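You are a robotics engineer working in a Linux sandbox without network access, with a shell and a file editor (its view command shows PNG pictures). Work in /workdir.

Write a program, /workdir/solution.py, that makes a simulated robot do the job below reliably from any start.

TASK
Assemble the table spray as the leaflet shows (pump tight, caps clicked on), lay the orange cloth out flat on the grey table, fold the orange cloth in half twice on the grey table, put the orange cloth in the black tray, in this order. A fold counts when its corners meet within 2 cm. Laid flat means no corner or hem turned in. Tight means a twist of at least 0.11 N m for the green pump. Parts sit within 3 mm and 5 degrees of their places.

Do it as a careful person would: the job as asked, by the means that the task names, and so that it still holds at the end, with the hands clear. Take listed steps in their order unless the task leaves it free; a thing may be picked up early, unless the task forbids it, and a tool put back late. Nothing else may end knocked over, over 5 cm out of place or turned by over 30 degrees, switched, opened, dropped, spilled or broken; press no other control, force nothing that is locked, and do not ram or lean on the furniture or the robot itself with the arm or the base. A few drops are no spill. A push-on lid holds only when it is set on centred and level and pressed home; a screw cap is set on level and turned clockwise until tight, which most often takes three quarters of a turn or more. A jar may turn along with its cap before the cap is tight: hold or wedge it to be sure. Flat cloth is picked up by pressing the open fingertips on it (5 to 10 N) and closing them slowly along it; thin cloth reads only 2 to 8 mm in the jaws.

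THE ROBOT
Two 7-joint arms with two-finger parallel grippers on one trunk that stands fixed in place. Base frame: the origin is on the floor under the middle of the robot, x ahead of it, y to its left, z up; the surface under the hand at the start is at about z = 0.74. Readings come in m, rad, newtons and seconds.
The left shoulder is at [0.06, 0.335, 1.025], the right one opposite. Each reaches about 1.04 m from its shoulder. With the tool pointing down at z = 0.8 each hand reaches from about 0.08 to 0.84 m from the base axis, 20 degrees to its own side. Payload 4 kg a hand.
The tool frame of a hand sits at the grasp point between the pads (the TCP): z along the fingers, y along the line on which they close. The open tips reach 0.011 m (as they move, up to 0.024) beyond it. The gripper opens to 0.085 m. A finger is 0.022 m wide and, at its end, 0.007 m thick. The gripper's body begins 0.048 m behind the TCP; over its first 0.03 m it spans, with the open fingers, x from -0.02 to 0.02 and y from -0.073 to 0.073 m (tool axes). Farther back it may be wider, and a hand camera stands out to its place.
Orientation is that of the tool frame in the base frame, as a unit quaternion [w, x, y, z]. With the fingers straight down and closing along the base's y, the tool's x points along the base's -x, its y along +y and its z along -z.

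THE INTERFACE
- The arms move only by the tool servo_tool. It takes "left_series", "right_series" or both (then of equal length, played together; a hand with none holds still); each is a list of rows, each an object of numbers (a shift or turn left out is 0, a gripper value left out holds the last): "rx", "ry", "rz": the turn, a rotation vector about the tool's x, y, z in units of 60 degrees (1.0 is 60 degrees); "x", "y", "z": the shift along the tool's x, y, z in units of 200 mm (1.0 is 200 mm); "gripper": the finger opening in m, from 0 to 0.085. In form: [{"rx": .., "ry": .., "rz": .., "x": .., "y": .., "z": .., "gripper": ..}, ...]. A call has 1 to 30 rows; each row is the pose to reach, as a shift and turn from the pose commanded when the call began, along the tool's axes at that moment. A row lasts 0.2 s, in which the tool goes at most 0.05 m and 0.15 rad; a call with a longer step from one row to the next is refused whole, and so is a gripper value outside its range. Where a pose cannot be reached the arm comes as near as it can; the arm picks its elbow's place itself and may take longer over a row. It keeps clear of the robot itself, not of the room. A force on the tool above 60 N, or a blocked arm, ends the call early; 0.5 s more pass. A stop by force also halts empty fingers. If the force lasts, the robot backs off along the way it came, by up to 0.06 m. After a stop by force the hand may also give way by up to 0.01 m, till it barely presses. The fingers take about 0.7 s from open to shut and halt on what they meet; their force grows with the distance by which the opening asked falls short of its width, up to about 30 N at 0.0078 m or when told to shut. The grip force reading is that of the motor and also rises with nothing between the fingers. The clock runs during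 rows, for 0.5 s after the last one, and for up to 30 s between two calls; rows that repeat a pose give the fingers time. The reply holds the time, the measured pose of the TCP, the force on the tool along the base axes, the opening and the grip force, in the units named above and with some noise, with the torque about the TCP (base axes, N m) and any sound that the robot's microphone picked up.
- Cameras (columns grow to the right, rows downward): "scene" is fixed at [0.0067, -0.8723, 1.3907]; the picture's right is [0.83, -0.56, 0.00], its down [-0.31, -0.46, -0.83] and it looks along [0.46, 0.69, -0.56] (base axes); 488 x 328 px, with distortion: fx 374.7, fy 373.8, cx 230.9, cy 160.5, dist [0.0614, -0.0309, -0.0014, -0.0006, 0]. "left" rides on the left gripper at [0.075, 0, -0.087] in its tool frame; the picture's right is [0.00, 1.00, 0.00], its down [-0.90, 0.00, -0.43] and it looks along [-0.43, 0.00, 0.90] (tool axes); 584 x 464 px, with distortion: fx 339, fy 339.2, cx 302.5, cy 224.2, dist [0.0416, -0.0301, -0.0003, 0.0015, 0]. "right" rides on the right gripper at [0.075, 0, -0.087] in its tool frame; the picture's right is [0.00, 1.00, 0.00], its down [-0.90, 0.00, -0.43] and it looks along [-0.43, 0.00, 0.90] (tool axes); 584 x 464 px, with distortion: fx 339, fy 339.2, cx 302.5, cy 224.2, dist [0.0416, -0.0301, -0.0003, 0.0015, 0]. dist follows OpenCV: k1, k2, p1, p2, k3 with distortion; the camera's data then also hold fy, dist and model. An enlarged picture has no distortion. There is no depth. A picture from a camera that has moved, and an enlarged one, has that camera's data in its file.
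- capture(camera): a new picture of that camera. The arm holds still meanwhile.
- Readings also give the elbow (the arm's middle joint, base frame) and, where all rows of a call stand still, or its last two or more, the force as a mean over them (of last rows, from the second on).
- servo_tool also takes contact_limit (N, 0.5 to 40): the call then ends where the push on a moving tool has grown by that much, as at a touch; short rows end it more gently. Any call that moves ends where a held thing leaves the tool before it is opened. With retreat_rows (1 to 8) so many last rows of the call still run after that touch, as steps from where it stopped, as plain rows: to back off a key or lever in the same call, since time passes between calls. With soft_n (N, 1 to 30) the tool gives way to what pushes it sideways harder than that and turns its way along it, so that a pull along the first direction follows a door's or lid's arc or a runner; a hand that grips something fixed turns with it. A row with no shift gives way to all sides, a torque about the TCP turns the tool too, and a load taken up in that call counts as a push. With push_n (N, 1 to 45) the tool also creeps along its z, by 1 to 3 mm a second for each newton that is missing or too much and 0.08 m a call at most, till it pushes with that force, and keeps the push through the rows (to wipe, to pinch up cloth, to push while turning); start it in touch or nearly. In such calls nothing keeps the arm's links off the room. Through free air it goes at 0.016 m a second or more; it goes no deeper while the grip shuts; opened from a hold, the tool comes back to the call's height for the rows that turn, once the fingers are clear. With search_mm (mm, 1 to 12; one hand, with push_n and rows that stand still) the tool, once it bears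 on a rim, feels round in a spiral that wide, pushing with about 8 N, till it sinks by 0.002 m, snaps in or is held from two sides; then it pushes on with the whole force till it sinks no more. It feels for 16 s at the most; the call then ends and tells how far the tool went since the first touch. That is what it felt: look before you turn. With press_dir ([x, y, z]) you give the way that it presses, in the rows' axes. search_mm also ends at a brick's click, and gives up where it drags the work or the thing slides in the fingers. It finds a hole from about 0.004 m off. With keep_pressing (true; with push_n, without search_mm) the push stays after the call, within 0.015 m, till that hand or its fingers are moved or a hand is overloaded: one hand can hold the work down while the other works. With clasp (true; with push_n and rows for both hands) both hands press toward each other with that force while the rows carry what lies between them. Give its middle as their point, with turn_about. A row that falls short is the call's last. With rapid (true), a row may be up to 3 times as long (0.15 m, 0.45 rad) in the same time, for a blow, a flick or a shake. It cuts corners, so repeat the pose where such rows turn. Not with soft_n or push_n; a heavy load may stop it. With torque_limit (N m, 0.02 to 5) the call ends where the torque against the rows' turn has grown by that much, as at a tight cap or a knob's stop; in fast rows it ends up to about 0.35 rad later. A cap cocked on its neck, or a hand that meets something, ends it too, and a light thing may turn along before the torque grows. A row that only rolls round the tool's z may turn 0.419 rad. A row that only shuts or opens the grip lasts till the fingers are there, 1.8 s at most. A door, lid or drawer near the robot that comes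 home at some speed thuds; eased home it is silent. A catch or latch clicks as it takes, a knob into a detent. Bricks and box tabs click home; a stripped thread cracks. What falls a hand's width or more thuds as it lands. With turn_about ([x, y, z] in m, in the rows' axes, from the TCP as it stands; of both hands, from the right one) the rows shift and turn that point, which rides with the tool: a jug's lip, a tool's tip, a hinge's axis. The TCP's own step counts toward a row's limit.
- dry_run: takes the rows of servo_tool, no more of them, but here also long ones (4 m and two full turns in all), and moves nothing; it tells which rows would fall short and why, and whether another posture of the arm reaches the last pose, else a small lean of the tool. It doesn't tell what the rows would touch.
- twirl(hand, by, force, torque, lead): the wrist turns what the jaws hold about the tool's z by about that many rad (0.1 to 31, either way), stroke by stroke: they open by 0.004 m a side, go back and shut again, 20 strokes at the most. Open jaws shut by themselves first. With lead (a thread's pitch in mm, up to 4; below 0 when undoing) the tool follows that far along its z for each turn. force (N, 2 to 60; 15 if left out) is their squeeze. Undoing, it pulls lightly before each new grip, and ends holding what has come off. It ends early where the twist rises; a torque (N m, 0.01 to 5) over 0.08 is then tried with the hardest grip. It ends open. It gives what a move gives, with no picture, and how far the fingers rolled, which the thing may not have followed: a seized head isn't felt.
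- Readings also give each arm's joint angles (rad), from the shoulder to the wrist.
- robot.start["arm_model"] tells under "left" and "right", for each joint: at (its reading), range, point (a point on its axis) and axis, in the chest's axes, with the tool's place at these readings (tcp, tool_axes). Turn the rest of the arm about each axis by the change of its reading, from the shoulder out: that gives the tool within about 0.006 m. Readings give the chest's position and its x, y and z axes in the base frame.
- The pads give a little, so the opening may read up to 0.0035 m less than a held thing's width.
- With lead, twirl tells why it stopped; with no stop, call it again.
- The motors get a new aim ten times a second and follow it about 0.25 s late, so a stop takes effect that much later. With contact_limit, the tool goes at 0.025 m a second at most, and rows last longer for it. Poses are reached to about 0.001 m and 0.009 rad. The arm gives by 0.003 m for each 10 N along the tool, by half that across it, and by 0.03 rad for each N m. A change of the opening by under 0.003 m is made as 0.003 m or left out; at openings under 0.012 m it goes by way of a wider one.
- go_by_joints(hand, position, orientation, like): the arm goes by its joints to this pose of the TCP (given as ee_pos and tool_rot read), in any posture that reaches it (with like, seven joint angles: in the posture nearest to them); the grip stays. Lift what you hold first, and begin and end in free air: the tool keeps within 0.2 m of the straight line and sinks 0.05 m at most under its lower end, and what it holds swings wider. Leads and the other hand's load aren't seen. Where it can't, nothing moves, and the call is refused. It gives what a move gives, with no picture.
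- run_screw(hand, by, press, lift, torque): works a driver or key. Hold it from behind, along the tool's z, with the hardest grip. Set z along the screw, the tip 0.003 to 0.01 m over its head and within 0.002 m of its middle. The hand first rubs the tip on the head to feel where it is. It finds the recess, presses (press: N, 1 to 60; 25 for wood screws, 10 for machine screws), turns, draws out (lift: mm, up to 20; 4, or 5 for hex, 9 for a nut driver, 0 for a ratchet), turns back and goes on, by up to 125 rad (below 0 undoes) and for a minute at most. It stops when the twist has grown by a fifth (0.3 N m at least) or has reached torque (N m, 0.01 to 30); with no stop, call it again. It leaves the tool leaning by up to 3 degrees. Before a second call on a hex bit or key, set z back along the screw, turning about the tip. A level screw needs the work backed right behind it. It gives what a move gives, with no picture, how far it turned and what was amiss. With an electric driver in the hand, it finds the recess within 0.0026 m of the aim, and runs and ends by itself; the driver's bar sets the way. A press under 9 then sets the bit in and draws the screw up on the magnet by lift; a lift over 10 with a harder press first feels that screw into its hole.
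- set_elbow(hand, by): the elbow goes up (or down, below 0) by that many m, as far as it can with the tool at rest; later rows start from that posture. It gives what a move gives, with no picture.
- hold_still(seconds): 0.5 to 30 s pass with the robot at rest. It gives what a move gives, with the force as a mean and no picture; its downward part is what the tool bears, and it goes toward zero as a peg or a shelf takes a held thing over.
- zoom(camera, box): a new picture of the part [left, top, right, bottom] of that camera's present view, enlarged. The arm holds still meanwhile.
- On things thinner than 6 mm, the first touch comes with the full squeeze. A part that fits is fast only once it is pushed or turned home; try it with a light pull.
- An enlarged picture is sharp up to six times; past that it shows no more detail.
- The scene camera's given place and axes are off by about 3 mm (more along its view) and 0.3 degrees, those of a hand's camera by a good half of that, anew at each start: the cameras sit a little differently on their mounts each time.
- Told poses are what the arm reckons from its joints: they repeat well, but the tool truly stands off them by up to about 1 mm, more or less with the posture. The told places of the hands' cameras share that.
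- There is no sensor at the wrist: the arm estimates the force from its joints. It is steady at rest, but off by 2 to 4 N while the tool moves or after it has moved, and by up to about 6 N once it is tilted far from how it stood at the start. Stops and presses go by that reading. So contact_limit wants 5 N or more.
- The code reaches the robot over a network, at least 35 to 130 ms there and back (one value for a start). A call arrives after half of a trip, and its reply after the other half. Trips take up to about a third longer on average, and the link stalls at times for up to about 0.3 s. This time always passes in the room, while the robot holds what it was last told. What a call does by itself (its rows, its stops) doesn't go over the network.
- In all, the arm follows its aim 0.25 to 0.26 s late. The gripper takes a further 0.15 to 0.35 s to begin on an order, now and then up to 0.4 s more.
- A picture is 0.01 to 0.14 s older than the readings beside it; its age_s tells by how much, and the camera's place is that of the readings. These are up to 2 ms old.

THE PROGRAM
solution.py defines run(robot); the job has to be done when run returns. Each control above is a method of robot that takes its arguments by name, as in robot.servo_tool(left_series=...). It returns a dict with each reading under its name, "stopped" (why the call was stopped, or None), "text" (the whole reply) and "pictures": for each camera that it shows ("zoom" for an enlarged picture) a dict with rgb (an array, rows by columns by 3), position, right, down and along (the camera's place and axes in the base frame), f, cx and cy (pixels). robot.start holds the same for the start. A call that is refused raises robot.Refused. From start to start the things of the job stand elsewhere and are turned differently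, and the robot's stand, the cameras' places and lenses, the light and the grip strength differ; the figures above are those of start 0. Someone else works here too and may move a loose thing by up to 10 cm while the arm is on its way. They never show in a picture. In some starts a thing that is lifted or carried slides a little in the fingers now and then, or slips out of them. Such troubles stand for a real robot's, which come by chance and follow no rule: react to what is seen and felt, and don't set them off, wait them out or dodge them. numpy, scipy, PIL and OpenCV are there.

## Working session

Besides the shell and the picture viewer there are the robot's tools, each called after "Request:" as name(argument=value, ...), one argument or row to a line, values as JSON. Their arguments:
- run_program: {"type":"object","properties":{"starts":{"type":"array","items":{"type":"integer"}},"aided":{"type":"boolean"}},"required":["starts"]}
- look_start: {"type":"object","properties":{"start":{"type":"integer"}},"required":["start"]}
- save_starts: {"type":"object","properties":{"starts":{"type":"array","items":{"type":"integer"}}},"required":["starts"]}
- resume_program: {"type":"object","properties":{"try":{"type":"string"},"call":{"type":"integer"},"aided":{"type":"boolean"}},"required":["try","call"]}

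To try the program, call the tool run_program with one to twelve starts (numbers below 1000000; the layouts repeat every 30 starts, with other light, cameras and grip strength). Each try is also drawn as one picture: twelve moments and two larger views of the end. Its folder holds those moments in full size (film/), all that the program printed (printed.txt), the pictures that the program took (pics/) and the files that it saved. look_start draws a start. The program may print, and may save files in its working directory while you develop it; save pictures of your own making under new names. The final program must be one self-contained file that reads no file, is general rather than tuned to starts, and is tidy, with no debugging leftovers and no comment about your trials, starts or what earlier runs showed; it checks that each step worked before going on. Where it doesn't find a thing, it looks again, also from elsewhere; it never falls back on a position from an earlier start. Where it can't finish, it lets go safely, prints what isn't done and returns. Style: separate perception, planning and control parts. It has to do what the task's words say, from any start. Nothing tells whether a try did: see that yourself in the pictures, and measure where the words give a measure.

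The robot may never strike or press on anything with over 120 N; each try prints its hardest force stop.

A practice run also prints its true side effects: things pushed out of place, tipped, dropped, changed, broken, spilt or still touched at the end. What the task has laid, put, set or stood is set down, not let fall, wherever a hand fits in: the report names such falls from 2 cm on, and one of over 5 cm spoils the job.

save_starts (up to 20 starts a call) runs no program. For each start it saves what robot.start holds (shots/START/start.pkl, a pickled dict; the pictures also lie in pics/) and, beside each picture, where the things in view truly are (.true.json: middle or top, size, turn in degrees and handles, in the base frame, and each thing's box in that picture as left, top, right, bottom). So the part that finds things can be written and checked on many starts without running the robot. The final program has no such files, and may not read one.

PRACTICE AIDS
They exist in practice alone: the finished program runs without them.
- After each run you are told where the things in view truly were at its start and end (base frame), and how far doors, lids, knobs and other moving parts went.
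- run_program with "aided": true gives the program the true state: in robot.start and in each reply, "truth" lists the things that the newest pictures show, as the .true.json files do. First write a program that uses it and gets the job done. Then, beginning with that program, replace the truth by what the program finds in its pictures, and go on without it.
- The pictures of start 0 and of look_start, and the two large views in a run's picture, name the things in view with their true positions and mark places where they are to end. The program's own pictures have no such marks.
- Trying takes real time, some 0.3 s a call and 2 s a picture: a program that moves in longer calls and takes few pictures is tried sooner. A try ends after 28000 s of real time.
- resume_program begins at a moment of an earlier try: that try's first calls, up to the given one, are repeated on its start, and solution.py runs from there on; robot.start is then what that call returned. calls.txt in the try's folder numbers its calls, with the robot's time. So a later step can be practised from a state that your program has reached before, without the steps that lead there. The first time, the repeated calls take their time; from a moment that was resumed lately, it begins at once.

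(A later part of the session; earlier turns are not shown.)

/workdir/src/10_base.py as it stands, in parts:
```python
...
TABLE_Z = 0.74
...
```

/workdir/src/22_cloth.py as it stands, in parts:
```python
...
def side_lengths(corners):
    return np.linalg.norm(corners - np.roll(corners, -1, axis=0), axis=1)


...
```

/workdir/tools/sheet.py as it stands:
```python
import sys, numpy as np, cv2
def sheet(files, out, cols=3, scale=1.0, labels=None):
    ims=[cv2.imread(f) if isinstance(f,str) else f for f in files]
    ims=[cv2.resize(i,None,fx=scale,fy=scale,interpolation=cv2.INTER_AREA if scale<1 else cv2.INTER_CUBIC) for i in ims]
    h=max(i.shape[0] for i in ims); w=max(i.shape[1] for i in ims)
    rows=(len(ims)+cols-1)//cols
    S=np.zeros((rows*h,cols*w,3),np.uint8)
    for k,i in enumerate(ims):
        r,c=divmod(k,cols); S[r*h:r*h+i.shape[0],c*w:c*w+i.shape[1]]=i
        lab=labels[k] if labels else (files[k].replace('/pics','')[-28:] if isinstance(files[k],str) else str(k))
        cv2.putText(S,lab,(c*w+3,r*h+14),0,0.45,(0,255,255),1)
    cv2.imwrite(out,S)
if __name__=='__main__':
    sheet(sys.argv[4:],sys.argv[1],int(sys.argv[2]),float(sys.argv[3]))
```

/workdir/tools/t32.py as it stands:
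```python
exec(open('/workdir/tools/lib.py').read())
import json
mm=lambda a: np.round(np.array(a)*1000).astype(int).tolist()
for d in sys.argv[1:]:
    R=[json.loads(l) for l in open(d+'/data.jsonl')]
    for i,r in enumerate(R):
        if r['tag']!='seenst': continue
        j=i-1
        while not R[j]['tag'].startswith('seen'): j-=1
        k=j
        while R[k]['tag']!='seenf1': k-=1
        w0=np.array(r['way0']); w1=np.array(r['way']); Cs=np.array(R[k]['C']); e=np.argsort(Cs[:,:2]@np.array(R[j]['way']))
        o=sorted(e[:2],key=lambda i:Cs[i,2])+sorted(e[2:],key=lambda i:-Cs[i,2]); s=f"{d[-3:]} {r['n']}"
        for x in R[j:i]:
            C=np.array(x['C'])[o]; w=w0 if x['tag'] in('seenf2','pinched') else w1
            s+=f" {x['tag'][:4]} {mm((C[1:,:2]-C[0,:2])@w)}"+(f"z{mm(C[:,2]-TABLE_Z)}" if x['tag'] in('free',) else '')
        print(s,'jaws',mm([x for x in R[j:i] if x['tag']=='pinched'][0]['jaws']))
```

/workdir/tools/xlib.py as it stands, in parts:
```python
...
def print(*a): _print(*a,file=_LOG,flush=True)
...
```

```bash
cd /workdir && sed -n '/^def stroke/,/^def keeps_wound/p' src_old/32_plan_cloth.py; sed -n '1,30p' src_old/32_plan_cloth.py | head -5; sed -n '/def pinch/,/def stretch/p' src_old/42_cloth_work.py;  sed -n '/def flatten/,$p' src_old/42_cloth_work.py; grep -n "FIRST_FOLD\|SECOND_FOLD\|STOW" src_old/*.py dev/cyc1.py; cat dev/cyc1.py; python3 tools/t29.py f2 runs/034*; python3 tools/t29.py st runs/034*; python3 tools/t32.py runs/034*
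```

```text
def stroke(end, way, hanging, drag, yaw, tilt=np.zeros(2), leans=(0.0, 0.0), low=0.012):
    """Poses that lay a hanging cloth down: its hem just touches and is drawn along, and the rest follows it."""
    start = end - way * (hanging + drag)
    marks = ((start, hanging + 0.04, leans[0]), (start, hanging + 0.01, leans[0]),
             (start + way * 0.045, hanging - 0.016, leans[0]), (end - way * drag * 0.55, low + 0.01, leans[1]),
             (end, low, leans[1]))
    return [fingertips(xy, height, yaw, tilt - way * lean) for xy, height, lean in marks]


def lay_stroke(mat, y, yaw, tilt, hanging=0.27):
    poses = stroke(np.array([mat.end, y]), AHEAD, 0.27, LAY_STROKE - 0.27, yaw, tilt, leans=(15.0, 0.0))
    return [pose.raised(hanging - 0.27) for pose in poses[:3]] + poses[3:]


def keeps_wound(side, first, last):

# ======================================================================================
# Planning: the cloth
# ======================================================================================

    def pinch(self, poses, opening, press):
        """Presses the open pads on the cloth and closes them along it; tells whether each hand has some."""
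        self.press_on(poses, opening, press)
        self.arms.stand(poses, [*np.linspace(opening, 0.013, 4)[1:], 0, 0], push_n=press)
        self.arms.move_all({side: [self.arms.pose(side).raised(0.012)] for side in poses}, speed=0.006)
        return self.holding(poses)

    def holding(self, sides):
        return all(self.arms.opening(side) > 0.0007 for side in sides)

    def let_go(self, sides, opening):
        arms = self.arms
        arms.stand(sides, [opening])
        backed = {side: arms.pose(side).shifted(-0.035 * arms.pose(side).axes[:, 2]) for side in sides}
        arms.move_all({side: [pose, pose.raised(0.06)] for side, pose in backed.items()}, speed=0.015)
        MARK("free")

    def stretch(self, hang, span, most):
    def flatten(self):
        """Lays the cloth out again and again until it is flat; when that brings nothing, shakes it out."""
        stale, largest = 0, 0.0
        for _ in range(16):
            cloth = self.look()
            SEEN("lay", cloth)
            if lies_flat(cloth):
                return cloth
            stale, largest = 0 if cloth.area > largest + 0.004 else stale + 1, max(largest, cloth.area)
            plan = plan_lay(cloth, self.mat, self.solids, self.chance, 0.15 * stale) if stale < 3 else None
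            if plan is None:
                self.shake_out(cloth)
                stale, largest = 0, 0.0
            else:
                self.lay(plan)
        raise Trouble("the cloth does not come to lie flat")

    def fold(self, cloth, across, knack):
        """Halves the cloth's extent along across; gives the way that the new crease faces."""
        corners = cloth.quadrangle()[0]
        ends = [side_toward(corners, sign * left_of(across))[0] for sign in (1, -1)]
        front = -left_of(unit(ends[0] - ends[1]))
        margin, way, routes = plan_fold(np.mean(ends, axis=0), norm(ends[0] - ends[1]), FRONTS(front), self.mat,
                                        self.solids, knack)
        log("FOLDPLAN", mm(margin), way, [np.round(r[0].lean) for r in routes.values()])
        if margin < -0.003:
            return None
        self.lift_and_lay(routes, knack.opening, knack.press, knack.release, knack.speed)
        return way

    def scoop(self, way, openings, press):
        """Changes the opening while the pad that is farther from way stays where it presses the cloth down."""
        pose, first = self.arms.pose("right"), self.arms.opening("right")
        track = [pose.shifted(np.r_[way, 0.0] * ADV[0] * (max(opening, 0.008) - max(first, 0.008)) / 2) for opening in openings]
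        self.arms.play({"right": track}, {"right": openings}, **({"push_n": press} if press else {}))

    def stow(self, cloth, spine_way, goal, ways, floor, knack, aside=0.0, trail=0.0):
        arms = self.arms
        spine, outward, depth = side_toward(cloth.quadrangle()[0], spine_way)
        margin, way, route = plan_stow(spine, outward, depth, goal, ways, floor, self.solids, knack, aside, trail)
        log("STOWPLAN", mm(margin), way, mm(depth))
        if margin < -0.003:
            return None
        self.press_on({"right": route[0]}, knack.opening, knack.press)
        self.scoop(outward, [*np.arange(knack.opening, 0.012, -0.004)[1:], 0.0, 0.0, 0.0, 0.0], knack.press)
        MARK("pinched")
        self.draw_down({"right": route[1:]}, knack.speed)
        if RELPRESS[0]:
            arms.stand(["right"], [0.0] * 5, push_n=RELPRESS[0])
        self.scoop(way, [*np.arange(0.013, knack.release, 0.004), knack.release, knack.release], RELPRESS[0])
        MARK("opened")
        self.let_go(["right"], knack.release)
        self.place = goal
        return way
src_old/42_cloth_work.py:1:FIRST_FOLD = Knack(opening=0.055, press=10.0, hanging=0.125, lead=0.003)
src_old/42_cloth_work.py:2:SECOND_FOLD = Knack(opening=0.055, press=11.0, hanging=0.125, lead=0.008)
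src_old/42_cloth_work.py:3:STOWING = Knack(opening=0.04, press=7.0, hanging=0.11, drag=0.025, low=0.008, inset=0.006, release=0.04, lead=0.0, speed=0.008)
src_old/42_cloth_work.py:154:        log("STOWPLAN", mm(margin), way, mm(depth))
dev/cyc1.py:11:        f1=pick(rng,FIRST_FOLD,opening=[0.04,0.055],taut=[0,0.002],drag=[0.055,0.08],lead=[0.005])
dev/cyc1.py:15:        f2=pick(rng,SECOND_FOLD,opening=[0.055,0.07,0.07],press=[12,18,18],lean=[0,0,35],lead=[0.003])
dev/cyc1.py:25:            st=pick(rng,STOWING,opening=[0.035,0.045],lead=[6],press=[8],inset=[0.006 if edge is way else 0.004]); st=replace(st,release=st.opening); ADV[0]=1.0; RELPRESS[0]=4.0
CYCLES=2; LIMIT=1000
def pick(rng,base,**opts): return replace(base,**{k:float(rng.choice(v)) for k,v in opts.items()})
def cycles(arms,room,mat,rng):
    W=ClothWork(arms,room,mat); axes=[heading(room.tray.angle+a) for a in (0,90,180,270)]
    late=lambda: arms.state['time_s']>LIMIT
    for k in range(CYCLES):
        if k:
            if arms.state['time_s']>LIMIT-280: return
            CTX.update(stage='undo'); W.shake_out(cloth)
        CTX.clear(); CTX.update(cycle=k,stage='lay'); cloth=W.flatten()
        f1=pick(rng,FIRST_FOLD,opening=[0.04,0.055],taut=[0,0.002],drag=[0.055,0.08],lead=[0.005])
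        CTX.update(stage='f1',knack=f1.__dict__); way=W.fold(cloth,AHEAD,f1); CTX['way']=way
        cloth=W.look(0.44); SEEN('f1',cloth); log('ERR1',mm(err1()),f1)
        if err1()>0.02: continue
        f2=pick(rng,SECOND_FOLD,opening=[0.055,0.07,0.07],press=[12,18,18],lean=[0,0,35],lead=[0.003])
        CTX.update(stage='f2',knack=f2.__dict__); way=W.fold(cloth,left_of(way),f2); CTX['way']=way
        cloth=W.look(0.32,0.01); SEEN('f2',cloth); log('ERR2',mm(err2()),f2)
        for j in range(4):
            if way is None or err2()>0.04 or late(): break
            c=cloth.quadrangle()[0].mean(0); open_=left_of(way)*np.sign(left_of(way)@(corners()[:,:2].mean(0)-c))
            kind=str(rng.choice(['spine','spinenear','open','opennear','free','freenear']+['trail']*6*int(j%2==0 and max(way@a for a in axes if a[1]<-0.6)>0.6)))
            edge={'spin':way,'trai':way,'open':open_,'free':-way}[kind[:4]]
            toward=open_ if kind[:4]!='open' else -way
            aside=0.035*np.sign(left_of(edge)@toward)*kind.endswith('near')
            st=pick(rng,STOWING,opening=[0.035,0.045],lead=[6],press=[8],inset=[0.006 if edge is way else 0.004]); st=replace(st,release=st.opening); ADV[0]=1.0; RELPRESS[0]=4.0
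            trail=float(rng.choice([0.06,0.08])) if kind=='trail' else 0.0
            CTX.update(stage='st%d'%j,knack=dict(st.__dict__,kind=kind,trail=trail),way0=way)
            if j%2: new=W.stow(cloth,edge,mat.centre,[heading(a) for a in range(0,360,45)],0.0,st,aside)
            else: new=W.stow(cloth,edge,room.tray.xy,[a for a in axes if a[1]<-0.6] if trail else axes,TRAY_FLOOR,st,aside,trail)
            if new is None: break
            way=heading(bearing(way)+bearing(new)-bearing(edge))
            CTX['way']=way; cloth=W.look(0.32,0.01); SEEN('st',cloth); log('ERRS',mm(err2()),kind,trail,st.opening)
def run(robot):
    arms,room,mat=assemble(robot)
    cycles(arms,room,mat,np.random.default_rng(int(abs(arms.state['left_ee_pos'][0]*1e4)+room.cloth.area*1e7)))
101 245  w0.044 a0.3 s0.0 jaws[6] max 19 lag [1, -1, -18, -13] side [2, -2, -1, -5] z [1, 3, 2, 15] base -2 sides [145, 155, 149, 157] 73
101 363  w0.044 a0.4 s0.03 jaws[5] max 30 lag [0, 0, -17, 3] side [7, -7, 10, -13] z [1, 1, 6, 20] base -1 sides [156, 172, 149, 145] 399
101 454  w0.044 a0.4 s0.03 jaws[6] max 15 lag [1, -1, -14, -4] side [0, 0, 4, 1] z [1, 6, 20, 27] base -1 sides [149, 148, 147, 135] 292
102 392  w0.044 a0.3 s0.015 jaws[10] max 14 lag [1, -1, -10, -7] side [2, -2, -2, -11] z [1, 2, 3, 16] base -1 sides [145, 148, 149, 146] 10
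107 266  w0.044 a0.3 s0.015 jaws[8] max 14 lag [0, 0, -13, -11] side [2, -2, 2, -5] z [1, 4, 8, 13] base -5 sides [147, 151, 150, 149] 2
107 449  w0.044 a0.4 s0.03 jaws[6] max 19 lag [1, -1, -11, 2] side [-2, 2, 7, -8] z [1, 4, 12, 21] base 0 sides [149, 158, 148, 139] 288
110 279  w0.04 a0.4 s0.015 jaws[5] max 16 lag [0, 0, -9, 7] side [-1, 1, 1, 2] z [2, 9, 14, 14] base 10 sides [145, 147, 150, 152] 116
110 379  w0.04 a0.4 s0.015 jaws[6] max 20 lag [1, -1, -18, 2] side [-3, 3, 0, -5] z [2, 10, 16, 17] base -1 sides [147, 147, 150, 162] 235
110 477  w0.044 a0.4 s0.0 jaws[6] max 14 lag [0, 0, -5, -3] side [-5, 5, 7, -7] z [3, 14, 20, 17] base -1 sides [150, 150, 149, 150] 206
115 382  w0.04 a0.4 s0.0 jaws[4] max 296 lag [6, -6, 7, 23] side [-6, 6, -7, -23] z [1, 11, 1, 1] base 1 sides [142, 304, 145, 292] 0
115 392  w0.04 a0.4 s0.0 jaws[3] max 297 lag [7, -7, 5, 15] side [-7, 7, -5, -15] z [3, 11, 1, 1] base 1 sides [142, 297, 144, 287] 0
115 509  w0.044 a0.3 s0.0 jaws[5] max 21 lag [-4, 4, -11, 9] side [-5, 5, 2, 7] z [1, 1, 8, 8] base 7 sides [146, 160, 151, 148] 122
118 267  w0.04 a0.3 s0.03 jawsNone max 293 lag [-1, 1, 19, 15] side [1, -1, -19, -15] z [9, 9, 3, 2] base 0 sides [149, 301, 153, 293] 0
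118 270  w0.04 a0.3 s0.03 jawsNone max 293 lag [-1, 1, 19, 15] side [1, -1, -19, -15] z [9, 9, 3, 2] base 0 sides [149, 301, 152, 293] 0
118 378  w0.04 a0.4 s0.03 jaws[8] max 20 lag [-1, 1, 1, -2] side [6, -6, -15, 6] z [1, 1, 13, 15] base -4 sides [146, 152, 149, 150] 385
118 466  w0.044 a0.3 s0.03 jawsNone max 298 lag [0, 0, 9, 10] side [0, 0, -9, -10] z [12, 16, 4, 1] base 0 sides [149, 306, 148, 297] 0
118 469  w0.044 a0.3 s0.03 jawsNone max 298 lag [0, 0, 9, 10] side [0, 0, -9, -10] z [12, 16, 4, 1] base 0 sides [149, 306, 149, 296] 0
t93 366  w0.044 a0.4 s0.015 jaws[5] max 23 lag [-3, 3, -5, -19] side [-6, 6, -13, -2] z [1, 7, 11, 5] base -1 sides [149, 160, 149, 149] 255
t93 528  w0.044 a0.4 s0.0 jaws[10] max 21 lag [0, 0, -12, -9] side [-6, 6, 4, -13] z [1, 1, 6, 9] base 0 sides [152, 150, 151, 151] 229
t94 309  w0.044 a0.3 s0.015 jaws[5] max 19 lag [-1, 1, -11, 8] side [-5, 5, 2, -2] z [3, 7, 13, 16] base -1 sides [146, 157, 149, 148] 146
t94 452  w0.04 a0.4 s0.03 jaws[6] max 10 lag [-2, 2, -7, 1] side [-3, 3, 5, 1] z [3, 6, 14, 16] base -6 sides [150, 150, 147, 148] 76
t95 229  w0.04 a0.4 s0.015 jaws[8] max 17 lag [-1, 1, -3, 8] side [-7, 7, 5, -8] z [1, 1, 13, 10] base -3 sides [149, 151, 148, 150] 386
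t95 346  w0.04 a0.3 s0.03 jaws[6] max 24 lag [-1, 1, -6, 15] side [-7, 7, 4, -9] z [1, 11, 12, 21] base -2 sides [149, 150, 147, 148] 385
t95 475  w0.044 a0.3 s0.015 jaws[6] max 16 lag [-3, 3, 3, 13] side [-5, 5, 4, -2] z [5, 5, 17, 17] base -6 sides [148, 148, 147, 146] 180
t96 337  w0.04 a0.3 s0.015 jaws[6] max 25 lag [1, -1, -14, 5] side [-4, 4, 3, -12] z [1, 2, 11, 34] base -2 sides [147, 139, 150, 159] 472
t99 231  w0.04 a0.4 s0.0 jaws[7] max 15 lag [0, 0, -1, 5] side [4, -4, 3, -9] z [3, 3, 8, 13] base -1 sides [147, 148, 148, 148] 147
t99 373  w0.044 a0.3 s0.015 jaws[7] max 19 lag [-2, 2, 1, 12] side [-8, 8, 7, -8] z [5, 4, 13, 20] base -2 sides [150, 147, 148, 149] 291
t99 614  w0.044 a0.4 s0.0 jaws[4] max 296 lag [-4, 4, 29, 10] side [4, -4, -29, -10] z [1, 9, 3, 1] base 1 sides [148, 292, 143, 300] 0
t99 627  w0.044 a0.4 s0.0 jaws[6] max 46 lag [-4, 4, -4, 8] side [-8, 8, 1, -37] z [1, 1, 7, 8] base 0 sides [149, 148, 150, 146] 360
101 259  jaws[8] turn 11 max 19->12 [-19, -2, -14] [4, 5, 8] -> [-5, 7, 4] [2, 5, 5] sides [146, 153, 144, 149] 89
101 468  jaws[8] turn 10 max 15->13 [-1, -14, -4] [-1, -5, -2] -> [1, -11, -4] [0, -4, -1] sides [150, 152, 144, 151] 92
102 406  jaws[6] turn 6 max 14->11 [-2, -11, -8] [3, 3, 12] -> [-1, -8, 2] [2, 2, 8] sides [148, 152, 143, 146] 113
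107 280  jaws[8] turn 13 max 14->10 [0, -13, -11] [5, 0, 7] -> [2, -7, 1] [4, 0, 3] sides [149, 156, 150, 152] 109
107 463  jaws[7] turn 18 max 19->19 [-2, -12, 1] [-3, -9, 6] -> [12, 2, 13] [-2, -7, 9] sides [154, 153, 149, 151] 337
110 293  jaws[6] turn -2 max 16->14 [-1, -10, 6] [3, 3, 3] -> [0, -3, 11] [2, -2, 0] sides [147, 145, 145, 149] 104
110 393  jaws[7] turn -5 max 20->20 [-2, -19, 1] [6, 3, -2] -> [6, -5, 15] [6, 1, -3] sides [151, 144, 142, 155] 326
110 491  jaws[6] turn 5 max 14->14 [0, -3, -5] [-9, 3, -12] -> [0, 6, -1] [-10, 0, -12] sides [151, 150, 146, 145] 225
115 523  jaws[6] turn -5 max 21->22 [-8, -15, 5] [10, 2, -2] -> [-11, -16, 4] [10, 6, -3] sides [150, 160, 145, 148] 151
118 392  jaws[9] turn 23 max 20->19 [-3, 0, -4] [-11, 9, -11] -> [0, 5, 5] [-11, 8, -10] sides [152, 151, 149, 150] 337
t93 380  jaws[8] turn -36 max 23->25 [-16, 5, -2] [-4, -13, 7] -> [4, 22, 16] [-8, -13, 3] sides [151, 150, 146, 146] 285
t93 542  jaws[8] turn -37 max 21->14 [0, -12, -9] [13, 2, 19] -> [-3, -9, 0] [13, 1, 11] sides [149, 152, 149, 152] 359
t94 324  jaws[5] turn -15 max 19->24 [2, -10, 9] [-10, -7, -3] -> [12, -1, 23] [-11, -7, -4] sides [151, 159, 148, 148] 163
t94 467  jaws[6] turn -23 max 10->11 [3, -5, 3] [-6, -9, -4] -> [7, 0, 11] [-5, -2, -1] sides [150, 154, 148, 147] 155
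t95 243  jaws[8] turn -19 max 17->19 [-1, 8, -4] [15, 15, 3] -> [-7, 11, 4] [16, 16, 1] sides [155, 153, 144, 150] 286
t95 360  jaws[10] turn -18 max 24->31 [2, -5, 16] [-15, -11, 1] -> [16, 16, 31] [-16, -16, -1] sides [154, 153, 152, 150] 490
t95 489  jaws[8] turn -19 max 16->29 [-6, 10, 0] [10, 7, 1] -> [-8, 20, 8] [10, 2, -1] sides [154, 159, 146, 153] 282
t96 351  jaws[8] turn -19 max 25->15 [-3, -16, 4] [8, 8, -8] -> [5, -8, 3] [6, 3, -7] sides [149, 149, 149, 157] 352
t99 245  jaws[9] turn 56 max 15->21 [1, -1, 5] [9, 1, 14] -> [-10, 0, 11] [11, 2, 10] sides [148, 158, 148, 147] 301
t99 387  jaws[12] turn 57 max 19->18 [-5, -1, 9] [16, 1, 17] -> [-3, -1, 13] [15, 1, 13] sides [149, 151, 150, 147] 347
101 259 seen [-2, -19, -14] pinc [-2, -19, -14] hang [-2, -18, -14] free [7, -5, 4]z[5, 8, 9, 18] jaws [8]
101 468 seen [-1, -14, -4] pinc [-1, -15, -5] hang [-1, -20, -13] free [1, -11, -4]z[5, 11, 15, 17] jaws [8]
102 406 seen [-2, -11, -8] pinc [-2, -11, -9] hang [-2, -11, -8] free [-1, -8, 2]z[5, 8, 9, 20] jaws [6]
107 280 seen [0, -13, -11] pinc [0, -12, -10] hang [-1, -14, -10] free [2, -7, 1]z[5, 8, 9, 15] jaws [8]
107 463 seen [-2, -12, 1] pinc [-2, -12, 1] hang [0, -11, -3] free [12, 2, 13]z[6, 8, 16, 24] jaws [7]
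110 293 seen [-1, -10, 6] pinc [-1, -10, 6] hang [-1, -7, 8] free [0, -3, 11]z[6, 14, 17, 18] jaws [6]
110 393 seen [-2, -19, 1] pinc [-2, -19, 1] hang [0, -12, 6] free [6, -5, 15]z[6, 16, 18, 21] jaws [7]
110 491 seen [0, -5, -3] pinc [1, -5, -2] hang [0, -5, -1] free [0, -1, 6]z[7, 16, 21, 19] jaws [6]
115 523 seen [8, -7, 14] pinc [8, -8, 14] hang [10, -5, 15] free [11, -5, 16]z[5, 5, 12, 11] jaws [6]
118 392 seen [3, 2, -1] pinc [2, 1, -2] hang [-1, -1, -1] free [0, 5, 4]z[5, 5, 15, 17] jaws [9]
t93 380 seen [5, -2, -16] pinc [4, -3, -17] hang [12, 1, -10] free [22, 16, 4]z[5, 10, 14, 10] jaws [8]
t93 542 seen [0, -12, -9] pinc [0, -12, -10] hang [4, -9, -9] free [3, -6, 3]z[5, 5, 8, 14] jaws [8]
t94 324 seen [2, -10, 9] pinc [2, -10, 9] hang [6, -7, 12] free [12, -1, 23]z[8, 10, 17, 20] jaws [5]
t94 467 seen [3, -5, 3] pinc [2, -6, 3] hang [5, -3, 4] free [7, 0, 11]z[8, 11, 19, 20] jaws [6]
t95 243 seen [1, -3, 9] pinc [0, -2, 10] hang [9, 6, 9] free [7, 10, 18]z[5, 6, 17, 14] jaws [8]
t95 360 seen [2, -5, 16] pinc [2, -5, 16] hang [8, 1, 13] free [16, 16, 31]z[9, 14, 16, 23] jaws [10]
t95 489 seen [6, 6, 16] pinc [6, 7, 16] hang [8, 10, 19] free [8, 16, 27]z[10, 9, 19, 21] jaws [8]
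t96 351 seen [-3, -16, 4] pinc [-3, -16, 4] hang [-3, -16, -9] free [5, -8, 3]z[7, 7, 16, 19] jaws [8]
t99 245 seen [1, -1, 5] pinc [1, -1, 5] hang [0, -2, 8] free [-10, 0, 11]z[7, 10, 12, 16] jaws [9]
t99 387 seen [5, 4, 14] pinc [4, 3, 12] hang [2, -1, 10] free [3, 2, 15]z[9, 7, 12, 23] jaws [12]
```

```bash
cd /workdir && ls runs | tr '\n' ' '; cat tools/lib.py; cat > tools/t33.py <<'EOF'
exec(open('/workdir/tools/lib.py').read())
import json
mm=lambda a: np.round(np.array(a)*1000).astype(int).tolist()
for d in sys.argv[1:]:
    try: R=[json.loads(l) for l in open(d+'/data.jsonl')]
    except Exception: continue
    for i,r in enumerate(R):
        if r['tag']!='seenf1' or r.get('way') is None or 'hanging' not in r['knack']: continue
        j=i-1
        while not R[j]['tag'].startswith('seen'): j-=1
        b=R[j]; C0=np.array(b['C']); C=np.array(r['C']); way=np.array(r['way']); k=r['knack']
        o=np.argsort(-C0[:,:2]@way); low=sorted(o[:2],key=lambda i:C0[i,1]); up=sorted(o[2:],key=lambda i:C0[i,1])
        D=(C[up]-C[low]); q=np.array(r['quad'])
        print(d[-11:],r['n'],f"w{way[0]:+.0f} o{k['opening']} t{k['taut']} d{k['drag']} l{k['lead']} lag",mm(D[:,:2]@way),'y',mm(D[:,1]),'z',mm(C[up,2]-TABLE_Z),'sides',mm(side_lengths(q)),'gaps',mm(r['gaps']),'seams',r['seams'],'c',mm(q.mean(0)-np.array(b['quad']).mean(0)))
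EOF
python3 tools/t33.py runs/02[0-6]*
```

```text
003_start0 004_start1 004_start8 005_start0 005_start7 006_start16 006_start2 006_start22 006_start4 007_start2 008_start2 008_start22 008_start24 008_start5 008_start8 008_start9 009_start2 010_start2 011_start2 012_start16 012_start22 012_start24 012_start3 012_start5 012_start9 013_start5 014_start1 014_start10 014_start11 014_start12 014_start13 014_start15 014_start17 014_start20 014_start6 014_start7 015_start5 016_start30 016_start31 016_start32 016_start33 016_start34 016_start35 016_start36 016_start37 016_start38 016_start39 016_start40 016_start41 017_start38 018_start38 019_start37 020_start37 021_start37 022_start37 023_start60 024_start61 024_start62 024_start63 024_start64 024_start65 024_start66 024_start67 024_start68 024_start69 024_start70 024_start71 024_start72 025_start60 026_start5 027_start60 028_start60 029_start60 030_start60 031_start60 032_start60 033_start60 034_start101 034_start102 034_start107 034_start110 034_start113 034_start115 034_start118 034_start93 034_start94 034_start95 034_start96 034_start99 import glob,pickle,sys,os
for _f in sorted(glob.glob('/workdir/src/*.py')):
    exec(compile(open(_f).read(),_f,'exec'))
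sys.path.insert(0,'/workdir/tools')
from sheet import sheet
np.set_printoptions(precision=4,suppress=True,linewidth=200)
def load(f,grey=None):
    pic,T=pickle.load(open(f,'rb'))[:2]; return View(pic,grey),T
def show(v): return np.clip(v.rgb[...,::-1]*150,0,255).astype(np.uint8).copy()
def ortho(v,img,c,half,res=0.001,h=0.004):
    g=np.arange(-half,half,res); P=np.stack(np.meshgrid(c[0]-g,c[1]-g,indexing='ij'),-1); P=on_table(P,h)
    if img.ndim==3: return np.nan_to_num(np.stack([v.sample(img[...,k],P) for k in range(3)],-1))
    return np.nan_to_num(v.sample(img,P))
def tag(f): return f.split('runs/')[-1].replace('_start','s')[:-4]
if os.path.exists('/workdir/v/a.png'): os.remove('/workdir/v/a.png')
023_start60 77 w+1 o0.04 t0.002 d0.08 l0.003 lag [-5, -7] y [1, 1] z [1, 2] sides [148, 298, 148, 301] gaps [0, 1, 3, 0] seams 0 c [-12, 3]
024_start61 180 w+1 o0.055 t0.0 d0.055 l0.005 lag [8, 10] y [-6, -6] z [2, 10] sides [142, 302, 145, 300] gaps [0, 1, 7, 1] seams 63 c [-6, 12]
024_start62 224 w+1 o0.04 t0.0 d0.055 l0.005 lag [6, -6] y [-10, -12] z [8, 2] sides [148, 307, 148, 295] gaps [0, 7, 7, 1] seams 21 c [-8, 12]
024_start62 504 w+1 o0.055 t0.0 d0.08 l0.005 lag [-3, -1] y [7, 2] z [3, 7] sides [134, 297, 140, 298] gaps [1, 0, 2, 2] seams 0 c [2, -5]
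024_start65 226 w+1 o0.055 t0.002 d0.08 l0.005 lag [-9, -6] y [-3, -1] z [11, 1] sides [147, 300, 149, 298] gaps [1, 3, 0, 1] seams 0 c [1, -2]
024_start66 221 w+1 o0.055 t0.0 d0.055 l0.005 lag [-1, -3] y [4, -3] z [5, 12] sides [149, 297, 149, 300] gaps [1, 1, 2, 1] seams 0 c [-2, 9]
024_start66 346 w+1 o0.04 t0.002 d0.055 l0.005 lag [-4, -9] y [-6, -6] z [7, 1] sides [147, 305, 150, 295] gaps [0, 7, 1, 1] seams 0 c [-27, -2]
024_start67 220 w+1 o0.055 t0.002 d0.08 l0.005 lag [-1, -3] y [3, 0] z [13, 6] sides [148, 298, 149, 297] gaps [1, 0, 2, 1] seams 0 c [-1, 6]
024_start67 317 w-1 o0.055 t0.0 d0.08 l0.005 lag [-1, -11] y [-1, -5] z [3, 21] sides [140, 292, 137, 297] gaps [0, 2, 1, 1] seams 0 c [11, 0]
024_start68 209 w+1 o0.055 t0.0 d0.055 l0.005 lag [-1, -2] y [-2, -2] z [7, 4] sides [150, 300, 149, 297] gaps [1, 3, 0, 1] seams 0 c [5, -5]
024_start68 314 w+1 o0.04 t0.002 d0.055 l0.005 lag [6, -6] y [-1, -1] z [4, 9] sides [143, 301, 148, 301] gaps [3, 1, 2, 0] seams 0 c [0, 1]
024_start69 269 w+1 o0.055 t0.0 d0.055 l0.005 lag [-5, -3] y [3, 4] z [1, 5] sides [149, 302, 147, 297] gaps [1, 3, 5, 0] seams 0 c [38, 8]
024_start70 240 w+1 o0.055 t0.002 d0.08 l0.005 lag [5, -3] y [-3, -6] z [6, 3] sides [144, 298, 145, 297] gaps [1, 2, 4, 5] seams 0 c [0, 3]
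024_start70 334 w+1 o0.055 t0.002 d0.08 l0.005 lag [-4, -8] y [-3, -3] z [7, 1] sides [149, 299, 146, 289] gaps [1, 3, 2, 2] seams 0 c [-1, -3]
024_start71 279 w+1 o0.04 t0.002 d0.055 l0.005 lag [-259, -291] y [-11, -17] z [9, 17] sides [292, 299, 258, 300] gaps [3, 2, 0, 2] seams 0 c [1, -6]
024_start72 190 w+1 o0.04 t0.002 d0.055 l0.005 lag [5, -3] y [-4, -7] z [11, 14] sides [147, 300, 146, 295] gaps [0, 4, 2, 2] seams 0 c [-14, -32]
```

```bash
cd /workdir && cat tools/ed.py tools/check.py tools/res.sh dev/turn1.py dev/turn2.py tools/t6.py
```

```text
def sub(f,a,b,n=1):
    f='/workdir/'+f; s=open(f).read(); assert a in s,(f,a); open(f,'w').write(s.replace(a,b,n))
def cut(f,a,b,new):
    f='/workdir/'+f; s=open(f).read(); i=s.index(a); j=s.index(b,i+1) if b else len(s); open(f,'w').write(s[:i]+new+s[j:])
import dis,builtins,os,sys,tempfile,types
src=open('/workdir/solution.py').read(); os.chdir(tempfile.mkdtemp())
code=compile(src,'solution.py','exec'); m=types.ModuleType('sol'); sys.modules['sol']=m; G=m.__dict__; exec(code,G)
attrs=set(); used=set()
def walk(c):
    for i in dis.get_instructions(c):
        if i.opname=='LOAD_GLOBAL' and i.argval not in G and not hasattr(builtins,i.argval): print('UNDEFINED',i.argval,'in',c.co_name)
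    for k in c.co_consts:
        if hasattr(k,'co_code'): walk(k)
walk(code); assert 'run' in G
cd /workdir; for n in "$@"; do for d in runs/${n}_*; do echo "== $d"; grep "^RESULT\|^MARK\|PLAN\|^SEEN f2\|^SEEN st\|^ERR" $d/log.txt | cut -c1-220; grep -B1 "^MARK pinched" $d/log.txt | grep -o "o0.[0-9]* g" | tr '\n' ' '; echo; done; done
import os
def true_room(arms):
    arms.call('capture',camera='scene'); T=TRUTH
    import glob
    for f in sorted(glob.glob('/workdir/runs/0[12]*_start%s/*.pkl'%os.getcwd().split('start')[-1]))[:12]:
        for k,x in pickle.load(open(f,'rb'))[1].items(): T.setdefault(k,x)
    t=T['cloth tray']; e=T['grey table']['top'][0]-0.34
    l=T.get('leaflet',dict(centre=[e+0.5,T['grey table']['top'][1]+0.05],yaw=-90)); r=Room(e,T["grey table"]["top"][1]+0.6,Block(np.array(l['centre'][:2]),l['yaw']+90,LEAFLET_HALF,0.265,0.57),Block(np.array(t['top'][:2]),t['yaw'],(0.11,0.11),0.03))
    c=np.array(T['orange cloth']['corners'])[:,:2]
    r.cloth=Cloth(resampled(np.vstack([np.linspace(a,b,30) for a,b in zip(c,np.roll(c,-1,0))])),None,None,True)
    for p,n in NM.items():
        if n in T: r.note(p,np.array(T[n]['centre'][:2]))
    if r.stand is None: r.stand=np.array(T['pump stand']['centre'][:2])
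    else: r.stand=np.array(T.get('pump stand',T['green pump'])['centre'][:2])
    return r
def turn_route(E,out,F,outF,v,twist,tilt=np.zeros(2)):
    bite=v['w']-v['gap']; yaw=bearing(out)+twist; turn=nearest_turn(bearing(-outF)-bearing(out),0)
    mid=E-out*(v['w']/2-v['gap']); p0=mid-out*v['scoop']*(v['w']/2-0.004); p1=F-outF*v['flap']+out*(1-v['scoop'])*v['w']/2*0.9; X=norm(p1-p0)
    route=[fingertips(mid,0,yaw,tilt-out*v['tin'],v['w'])]
    for a in np.linspace(0,np.pi,11)[1:]:
        k=0.5*(1-np.cos(a))/2+0.5*a/np.pi
        route.append(fingertips(p0+k*(p1-p0),v['arc']*X*np.sin(a)+k*v['low'],yaw+k*turn,tilt+out*(v['lean']*min(1,1.5*k)-v['tin']*(1-k))))
    return route
def turn_over(W,cloth,open_,v):
    arms=W.arms; Q=cloth.quadrangle()[0]; opts=[]
    for sg in (1,-1):
        way=left_of(open_)*sg; (E,out,_),(F,outF,_)=side_toward(Q,way),side_toward(Q,-way); half=side_toward(Q,open_)[2]/2
        tE=left_of(out)*np.sign(left_of(out)@open_); tF=left_of(outF)*np.sign(left_of(outF)@open_)
        if v['hands']==1:
            a=half-v['aside']; combos=[{'right':a}]
        else: a=half-v['aside']; combos=[{'right':a,'left':-a},{'right':-a,'left':a}]
        for cb in combos:
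            ch={s:[turn_route(E+tE*a,out,F+tF*a,outF,v,tw,-tE*np.sign(a)*t) for tw in (90,-90) for t in ((0,) if v['hands']==1 else (0,10,20))] for s,a in cb.items()}
            m,r=best_together(ch,v['w'],W.solids); opts.append((min(m,0.004)-0.002*out[1],(m,r,out)))
    m,routes,out=best(opts)[1]; log('TURNPLAN',mm(m),out,[np.round(r[0].lean) for r in routes.values()])
    if m<-0.006: return None
    W.press_on({s:r[0] for s,r in routes.items()},v['w'],v['press'])
    ops=[*np.arange(v['w'],0.012,-0.004)[1:],0.,0.,0.,0.]
    tr={s:[arms.pose(s).shifted(np.r_[out,0]*v['scoop']*(max(o,0.008)-v['w'])/2) for o in ops] for s in routes}
    arms.play(tr,{s:ops for s in routes},push_n=v['press']); MARK('pinched')
    arms.move_all({s:r[1:6] for s,r in routes.items()},speed=0.014); MARK('hang')
    if v.get('pic'): snap(arms,'scene','top',W.box(arms.pose('right').p))
    arms.move_all({s:r[6:] for s,r in routes.items()},speed=0.012,rest=1); MARK('down')
    if v.get('pic'): snap(arms,'scene','down',W.box(arms.pose('right').p))
    W.let_go(list(routes),v['rel']); W.place=cloth.centre-out*0.07
    return out
def report(tag,C0,way,open_):
    C=corners(); e=np.argsort(C0[:,:2]@way); low=sorted(e[:2],key=lambda i:C0[i,2]); up=sorted(e[2:],key=lambda i:-C0[i,2]); o=low+up
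    d=C[o,:2]-C[o[:2],:2].mean(0); ax=np.array([way,open_]).T
    log('RESULT',tag,'max',mm(err2()),'lag',mm(d@way),'side',mm(d@open_),'z',mm(C[o,2]-TABLE_Z),'| before',mm((C0[o[1],:2]-C0[o[0],:2])@ax),mm((C0[o[3],:2]-C0[o[2],:2])@ax),'base moved',mm((C[o[:2],:2]-C0[o[:2],:2]).mean(0)@ax))
BASE=dict(hands=1,aside=0.04,w=0.04,gap=0.004,scoop=1.0,tin=4,press=8,arc=0.36,lean=0,low=0.014,flap=0.032,rel=0.07)
def open_side(cloth):
    Q=cloth.quadrangle()[0]; L=side_lengths(Q); i=int(np.argmax(L)); n=left_of(unit(Q[(i+1)%4]-Q[i]))
    return n*np.sign(n@(corners()[:,:2].mean(0)-Q.mean(0)))
VARS=[dict(aside=0.074,flap=0.039,w=0.05)]
K0=33; ORD=[]
def after(tag,way):
    C=corners(); o=np.argsort(C[:,2]); d=C[:,:2]-C[:,:2].mean(0)
    log('RESULT',tag,'max',mm(err2()),'3d',mm(max(norm(a-b) for a in C for b in C)),'lag',mm(d[ORD]@way),'side',mm(d[ORD]@left_of(way)),'z',mm(C[ORD,2]-TABLE_Z),'top',TRUTH['orange cloth']['top_z'])
def run(robot):
    global ORD
    arms=Arms(robot); room=true_room(arms); W=ClothWork(arms,room,plan_mat(room.edge,room.fixtures()))
    k=(int(os.path.basename(os.getcwd())[:3])-K0)%len(VARS)
    v=dict(BASE,**VARS[k]); log('VAR',v)
    cloth=W.look(0.44); SEEN('f1',cloth); C0=corners(); open_=open_side(cloth)
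    way=turn_over(W,cloth,open_,v)
    if way is None: return
    e=np.argsort(C0[:,:2]@way); ORD=sorted(e[:2],key=lambda i:C0[i,2])+sorted(e[2:],key=lambda i:-C0[i,2])
    cloth=W.look(0.32,0.01); SEEN('f2',cloth); report(VARS[k],C0,way,open_); after('f2',way)
    def side(name):
        c=cloth.centre; p=Pose(np.zeros(3),180.,AHEAD*0+np.array([0,55.])).placing(CAMERA_AT,at(c-LEFTWARD*0.25,0.12))
        snap(arms,'scene',name,View(arms.call('capture',camera='scene')['pictures']['scene']).box_round(on_table(cloth.outline),12))
    arms.go({'right':parked('right')}); side('top')
    c=cloth.quadrangle()[0].mean(0)
    for nm,a,b in (('corner',-0.05,0.05),('mid',0,0),('far',-0.04,-0.05),('spine',0.055,0.05),('spinefar',0.055,-0.05)):
        p=fingertips(c+way*a+open_*b,0.0,180.,opening=0.03)
        arms.go_alone('right',p.raised(0.05),0.03) if nm=='corner' else arms.move('right',p.raised(0.05))
        arms.move('right',p.raised(0.015),speed=0.012); arms.stand(['right'],[0.03]*5,push_n=6); arms.move('right',p.raised(0.05),speed=0.012); after(nm,way)
    arms.go({'right':parked('right')}); side('down')
    cloth=W.look(0.32,0.01)
exec(open('/workdir/tools/lib.py').read())
from layouts import things
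NM=dict(zip(PARTS,("white mister bottle","yellow neck ring","green pump","spray button","blue cover")))
def room_of(i):
    T=things(i)
    for f in glob.glob(f'runs/01[2-4]_start{i}/*.pkl')[:12]:
        for k,x in pickle.load(open(f,'rb'))[1].items():
            if k!='orange cloth': T.setdefault(k,x)
    if any(n not in T for n in [*NM.values(),'cloth tray','grey table','orange cloth']): return None
    e=T['grey table']['top'][0]-0.35
    l=T.get('leaflet',dict(centre=[e+0.5,T['grey table']['top'][1]+0.05],yaw=-90)); t=T['cloth tray']
    r=Room(e,T["grey table"]["top"][1]+0.6,Block(np.array(l['centre'][:2]),l['yaw']+90,LEAFLET_HALF,0.265,0.57),Block(np.array(t['top'][:2]),t['yaw'],(0.11,0.11),0.03))
    c=np.array(T['orange cloth']['corners'])[:,:2]; c=c.mean(0)+(c-c.mean(0))*1.15
    r.cloth=Cloth(resampled(np.vstack([np.linspace(a,b,30) for a,b in zip(c,np.roll(c,-1,0))])),None,None,True)
    for p,n in NM.items(): r.note(p,np.array(T[n]['centre'][:2]))
    return r
if __name__=='__main__':
  for i in range(30):
    room=room_of(i)
    if room is None: print(i,'-'); continue
    import time; t=time.time(); st=plan_station(room); s=f"{i:2d} B{room.places[BOTTLE]} {st and st[0]} {time.time()-t:.1f}"
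    if st: room.places[BOTTLE]=st[0]
    b=room.places[BOTTLE]
    m,pose=plan_hold(b,room)
    s+=f" hold {m*1000:+.0f} az{bearing(pose.lean):.0f} dip{90-norm(pose.lean):.0f}"
    for p in PARTS[1:]:
        a,c=plan_pick(p,room,pose),plan_pick(p,room,None)
        s+=f" | {p.name[-4:]} {a[0]*1000:+.0f}/{a[2]:.0f} {c[0]*1000:+.0f}/{c[2]:.0f}"; del room.places[p]; 
        room.bottle_height=p.seat+p.height if p is not RING else 0.127
    print(s)
```

```bash
cd /workdir && grep -il "left the\|leaves\|slip" runs/*/log.txt | head -40; grep -ih -o ".\{30\}left the.\{60\}" runs/*/log.txt | cut -c1-140 | sed 's/^.\{30\}//' | sort | uniq -c | sort -rn | head; grep -ih "moved\|slip\|slid" runs/*/printed.txt | cut -c1-200 | head -20; ls runs/034_start113 | grep -v pkl
```

```text
runs/008_start24/log.txt
runs/014_start11/log.txt
runs/015_start5/log.txt
runs/024_start61/log.txt
runs/024_start71/log.txt
runs/034_start101/log.txt
runs/034_start113/log.txt
runs/034_start99/log.txt
      1 left the tool; the commanded pose is now the measured one {'heard': 
  File "solution.py", line 1492, in slip_on
calls.txt
data.jsonl
film
film.png
log.txt
pics
printed.txt
solution.py
```

```bash
cd /workdir && for f in $(grep -il "left the\|leaves\|slip" runs/*/log.txt); do echo "== $f"; grep -i "left the\|leaves\|slip" $f | sed 's/ e\[[^]]*\] J\[[^]]*\]//g' | cut -c1-330; done; cat runs/034_start113/printed.txt | cut -c1-400 | head -30
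```

```text
== runs/008_start24/log.txt
  [8] 22.6 servo  L [0.3046, 0.0476, 1.0461] y84 l[-0. -0.] F[-1.2, -0.8, -1.1] o0.0032 g33 R [0.3766, -0.1577, 1.0471] y129 l[-0. -0.] F[-0.6, 0.6, -1.2] o0.0 g33 r 13 (right hand): the held thing left the tool; the commanded pose is now the measured one 
== runs/014_start11/log.txt
  [54] 119.5 servo  L [0.3364, 0.0721, 0.7745] y140 l[-0. -0.] F[1.1, 2.4, 1.9] o0.0027 g21 R [0.5471, -0.1046, 0.7719] y140 l[-12.   9.] F[0.5, -0.8, 1.2] o0.002 g21 r 2 (left hand): the held thing left the tool; the commanded pose is now the measured one 
== runs/015_start5/log.txt
  [90] 309.4 servo {'push_n': 8} L [0.4111, 0.1746, 0.7597] y94 l[ 0. -0.] F[-0.2, -2.0, 4.2] o0.0568 g0 R [0.4281, -0.0695, 0.7611] y274 l[-0.  0.] F[-0.7, 0.0, 1.6] o0.0596 g1 r 3 (left hand): the held thing left the tool; the commanded pose is now the measured one 
== runs/024_start61/log.txt
  [239] 560.1 servo {'contact_limit': 5} L [0.3615, 0.0647, 1.1039] y270 l[  0. -12.] e[-2, -3, 0] F[-0.9, 0.3, 1.7] o0.0 g12 R [0.3618, -0.156, 1.1035] y270 l[ 0. 12.] e[-1, 3, 0] F[-0.9, -0.3, -1.8] o0.0036 g30 r 4 (left hand): the held thing left the tool; the commanded pose is now the measured one 
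  [259] 616.9 servo {'contact_limit': 5} L [0.3621, 0.1481, 1.1054] y90 l[  0. -12.] e[-2, -4, 0] F[-1.7, 1.2, 1.2] o0.0 g1 R [0.3623, 0.0062, 1.1043] y90 l[-0. 12.] e[-1, 1, 0] F[-0.1, -0.3, -1.9] o0.0044 g30 r 4 (left hand): the held thing left the tool; the commanded pose is now the measured one 
== runs/024_start71/log.txt
  [271] 644.1 servo {'push_n': 10.0} L [0.4225, 0.2509, 0.7934] y92 l[-1.  0.] e[-1, -6, 1] F[1.8, 0.5, 3.7] o0.0409 g1 R [0.4325, -0.012, 0.7645] y92 l[-0. -0.] e[-2, 2, 0] F[-0.6, -0.6, 2.7] o0.04 g0 r 4 (left hand): the held thing left the tool; the commanded pose is now the measured one 
  [432] 1085.8 servo {'push_n': 7} L [0.5764, 0.262, 0.7665] y180 l[-14.  -2.] e[-1, -8, 0] F[-0.9, -1.4, -0.4] o0.0216 g0 R [0.3511, 0.2471, 0.7737] y187 l[-15.  -1.] e[4, -2, 0] F[-2.3, -0.4, 1.1] o0.0328 g13 r 2 (right hand): the held thing left the tool; the commanded pose is now the measured one 
  [473] 1201.4 servo  L [0.557, 0.2528, 0.7745] y182 l[ 0. -0.] e[0, -1, 0] F[-0.7, 1.1, -1.0] o0.0049 g6 R [0.3917, 0.246, 0.7841] y186 l[15.  0.] e[5, -2, 0] F[0.3, -1.7, -0.7] o0.0328 g14 r 3 (right hand): the held thing left the tool; the commanded pose is now the measured one 
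== runs/034_start101/log.txt
  [381] 1000.4 servo  L [0.3482, 0.1529, 0.8575] y188 l[14.  1.] F[-1.1, -1.4, -2.2] o0.004 g39 R [0.5347, 0.1512, 0.8552] y135 l[0. 0.] F[-0.9, 1.8, 0.5] o0.0 g22 r 4 (right hand): the held thing left the tool; the commanded pose is now the measured one 
== runs/034_start113/log.txt
  [172] 409.5 servo  L [0.4011, 0.3194, 1.0319] y169 l[-0.  1.] F[0.3, 0.9, 1.0] o0.0 g36 r 6 (left hand): the held thing left the tool; the commanded pose is now the measured one {'heard': 'thud'}
== runs/034_start99/log.txt
  [407] 1029.6 servo  L [0.3545, 0.1457, 0.8513] y207 l[-11. -10.] F[1.9, -0.4, -2.4] o0.0084 g21 R [0.2477, 0.0495, 0.8521] y256 l[11. 10.] F[-1.8, 0.1, 1.9] o0.0 g17 r 4 (right hand): the held thing left the tool; the commanded pose is now the measured one 
  [469] 1214.2 servo {'push_n': 7.0} L [0.3456, 0.1006, 0.7668] y129 l[12. -9.] F[0.4, -1.1, 0.3] o0.0192 g0 R [0.4516, 0.0176, 0.7713] y204 l[-12.  10.] F[-1.7, -2.1, 3.5] o0.02 g1 r 5 (right hand): the held thing left the tool; the commanded pose is now the measured one 
```

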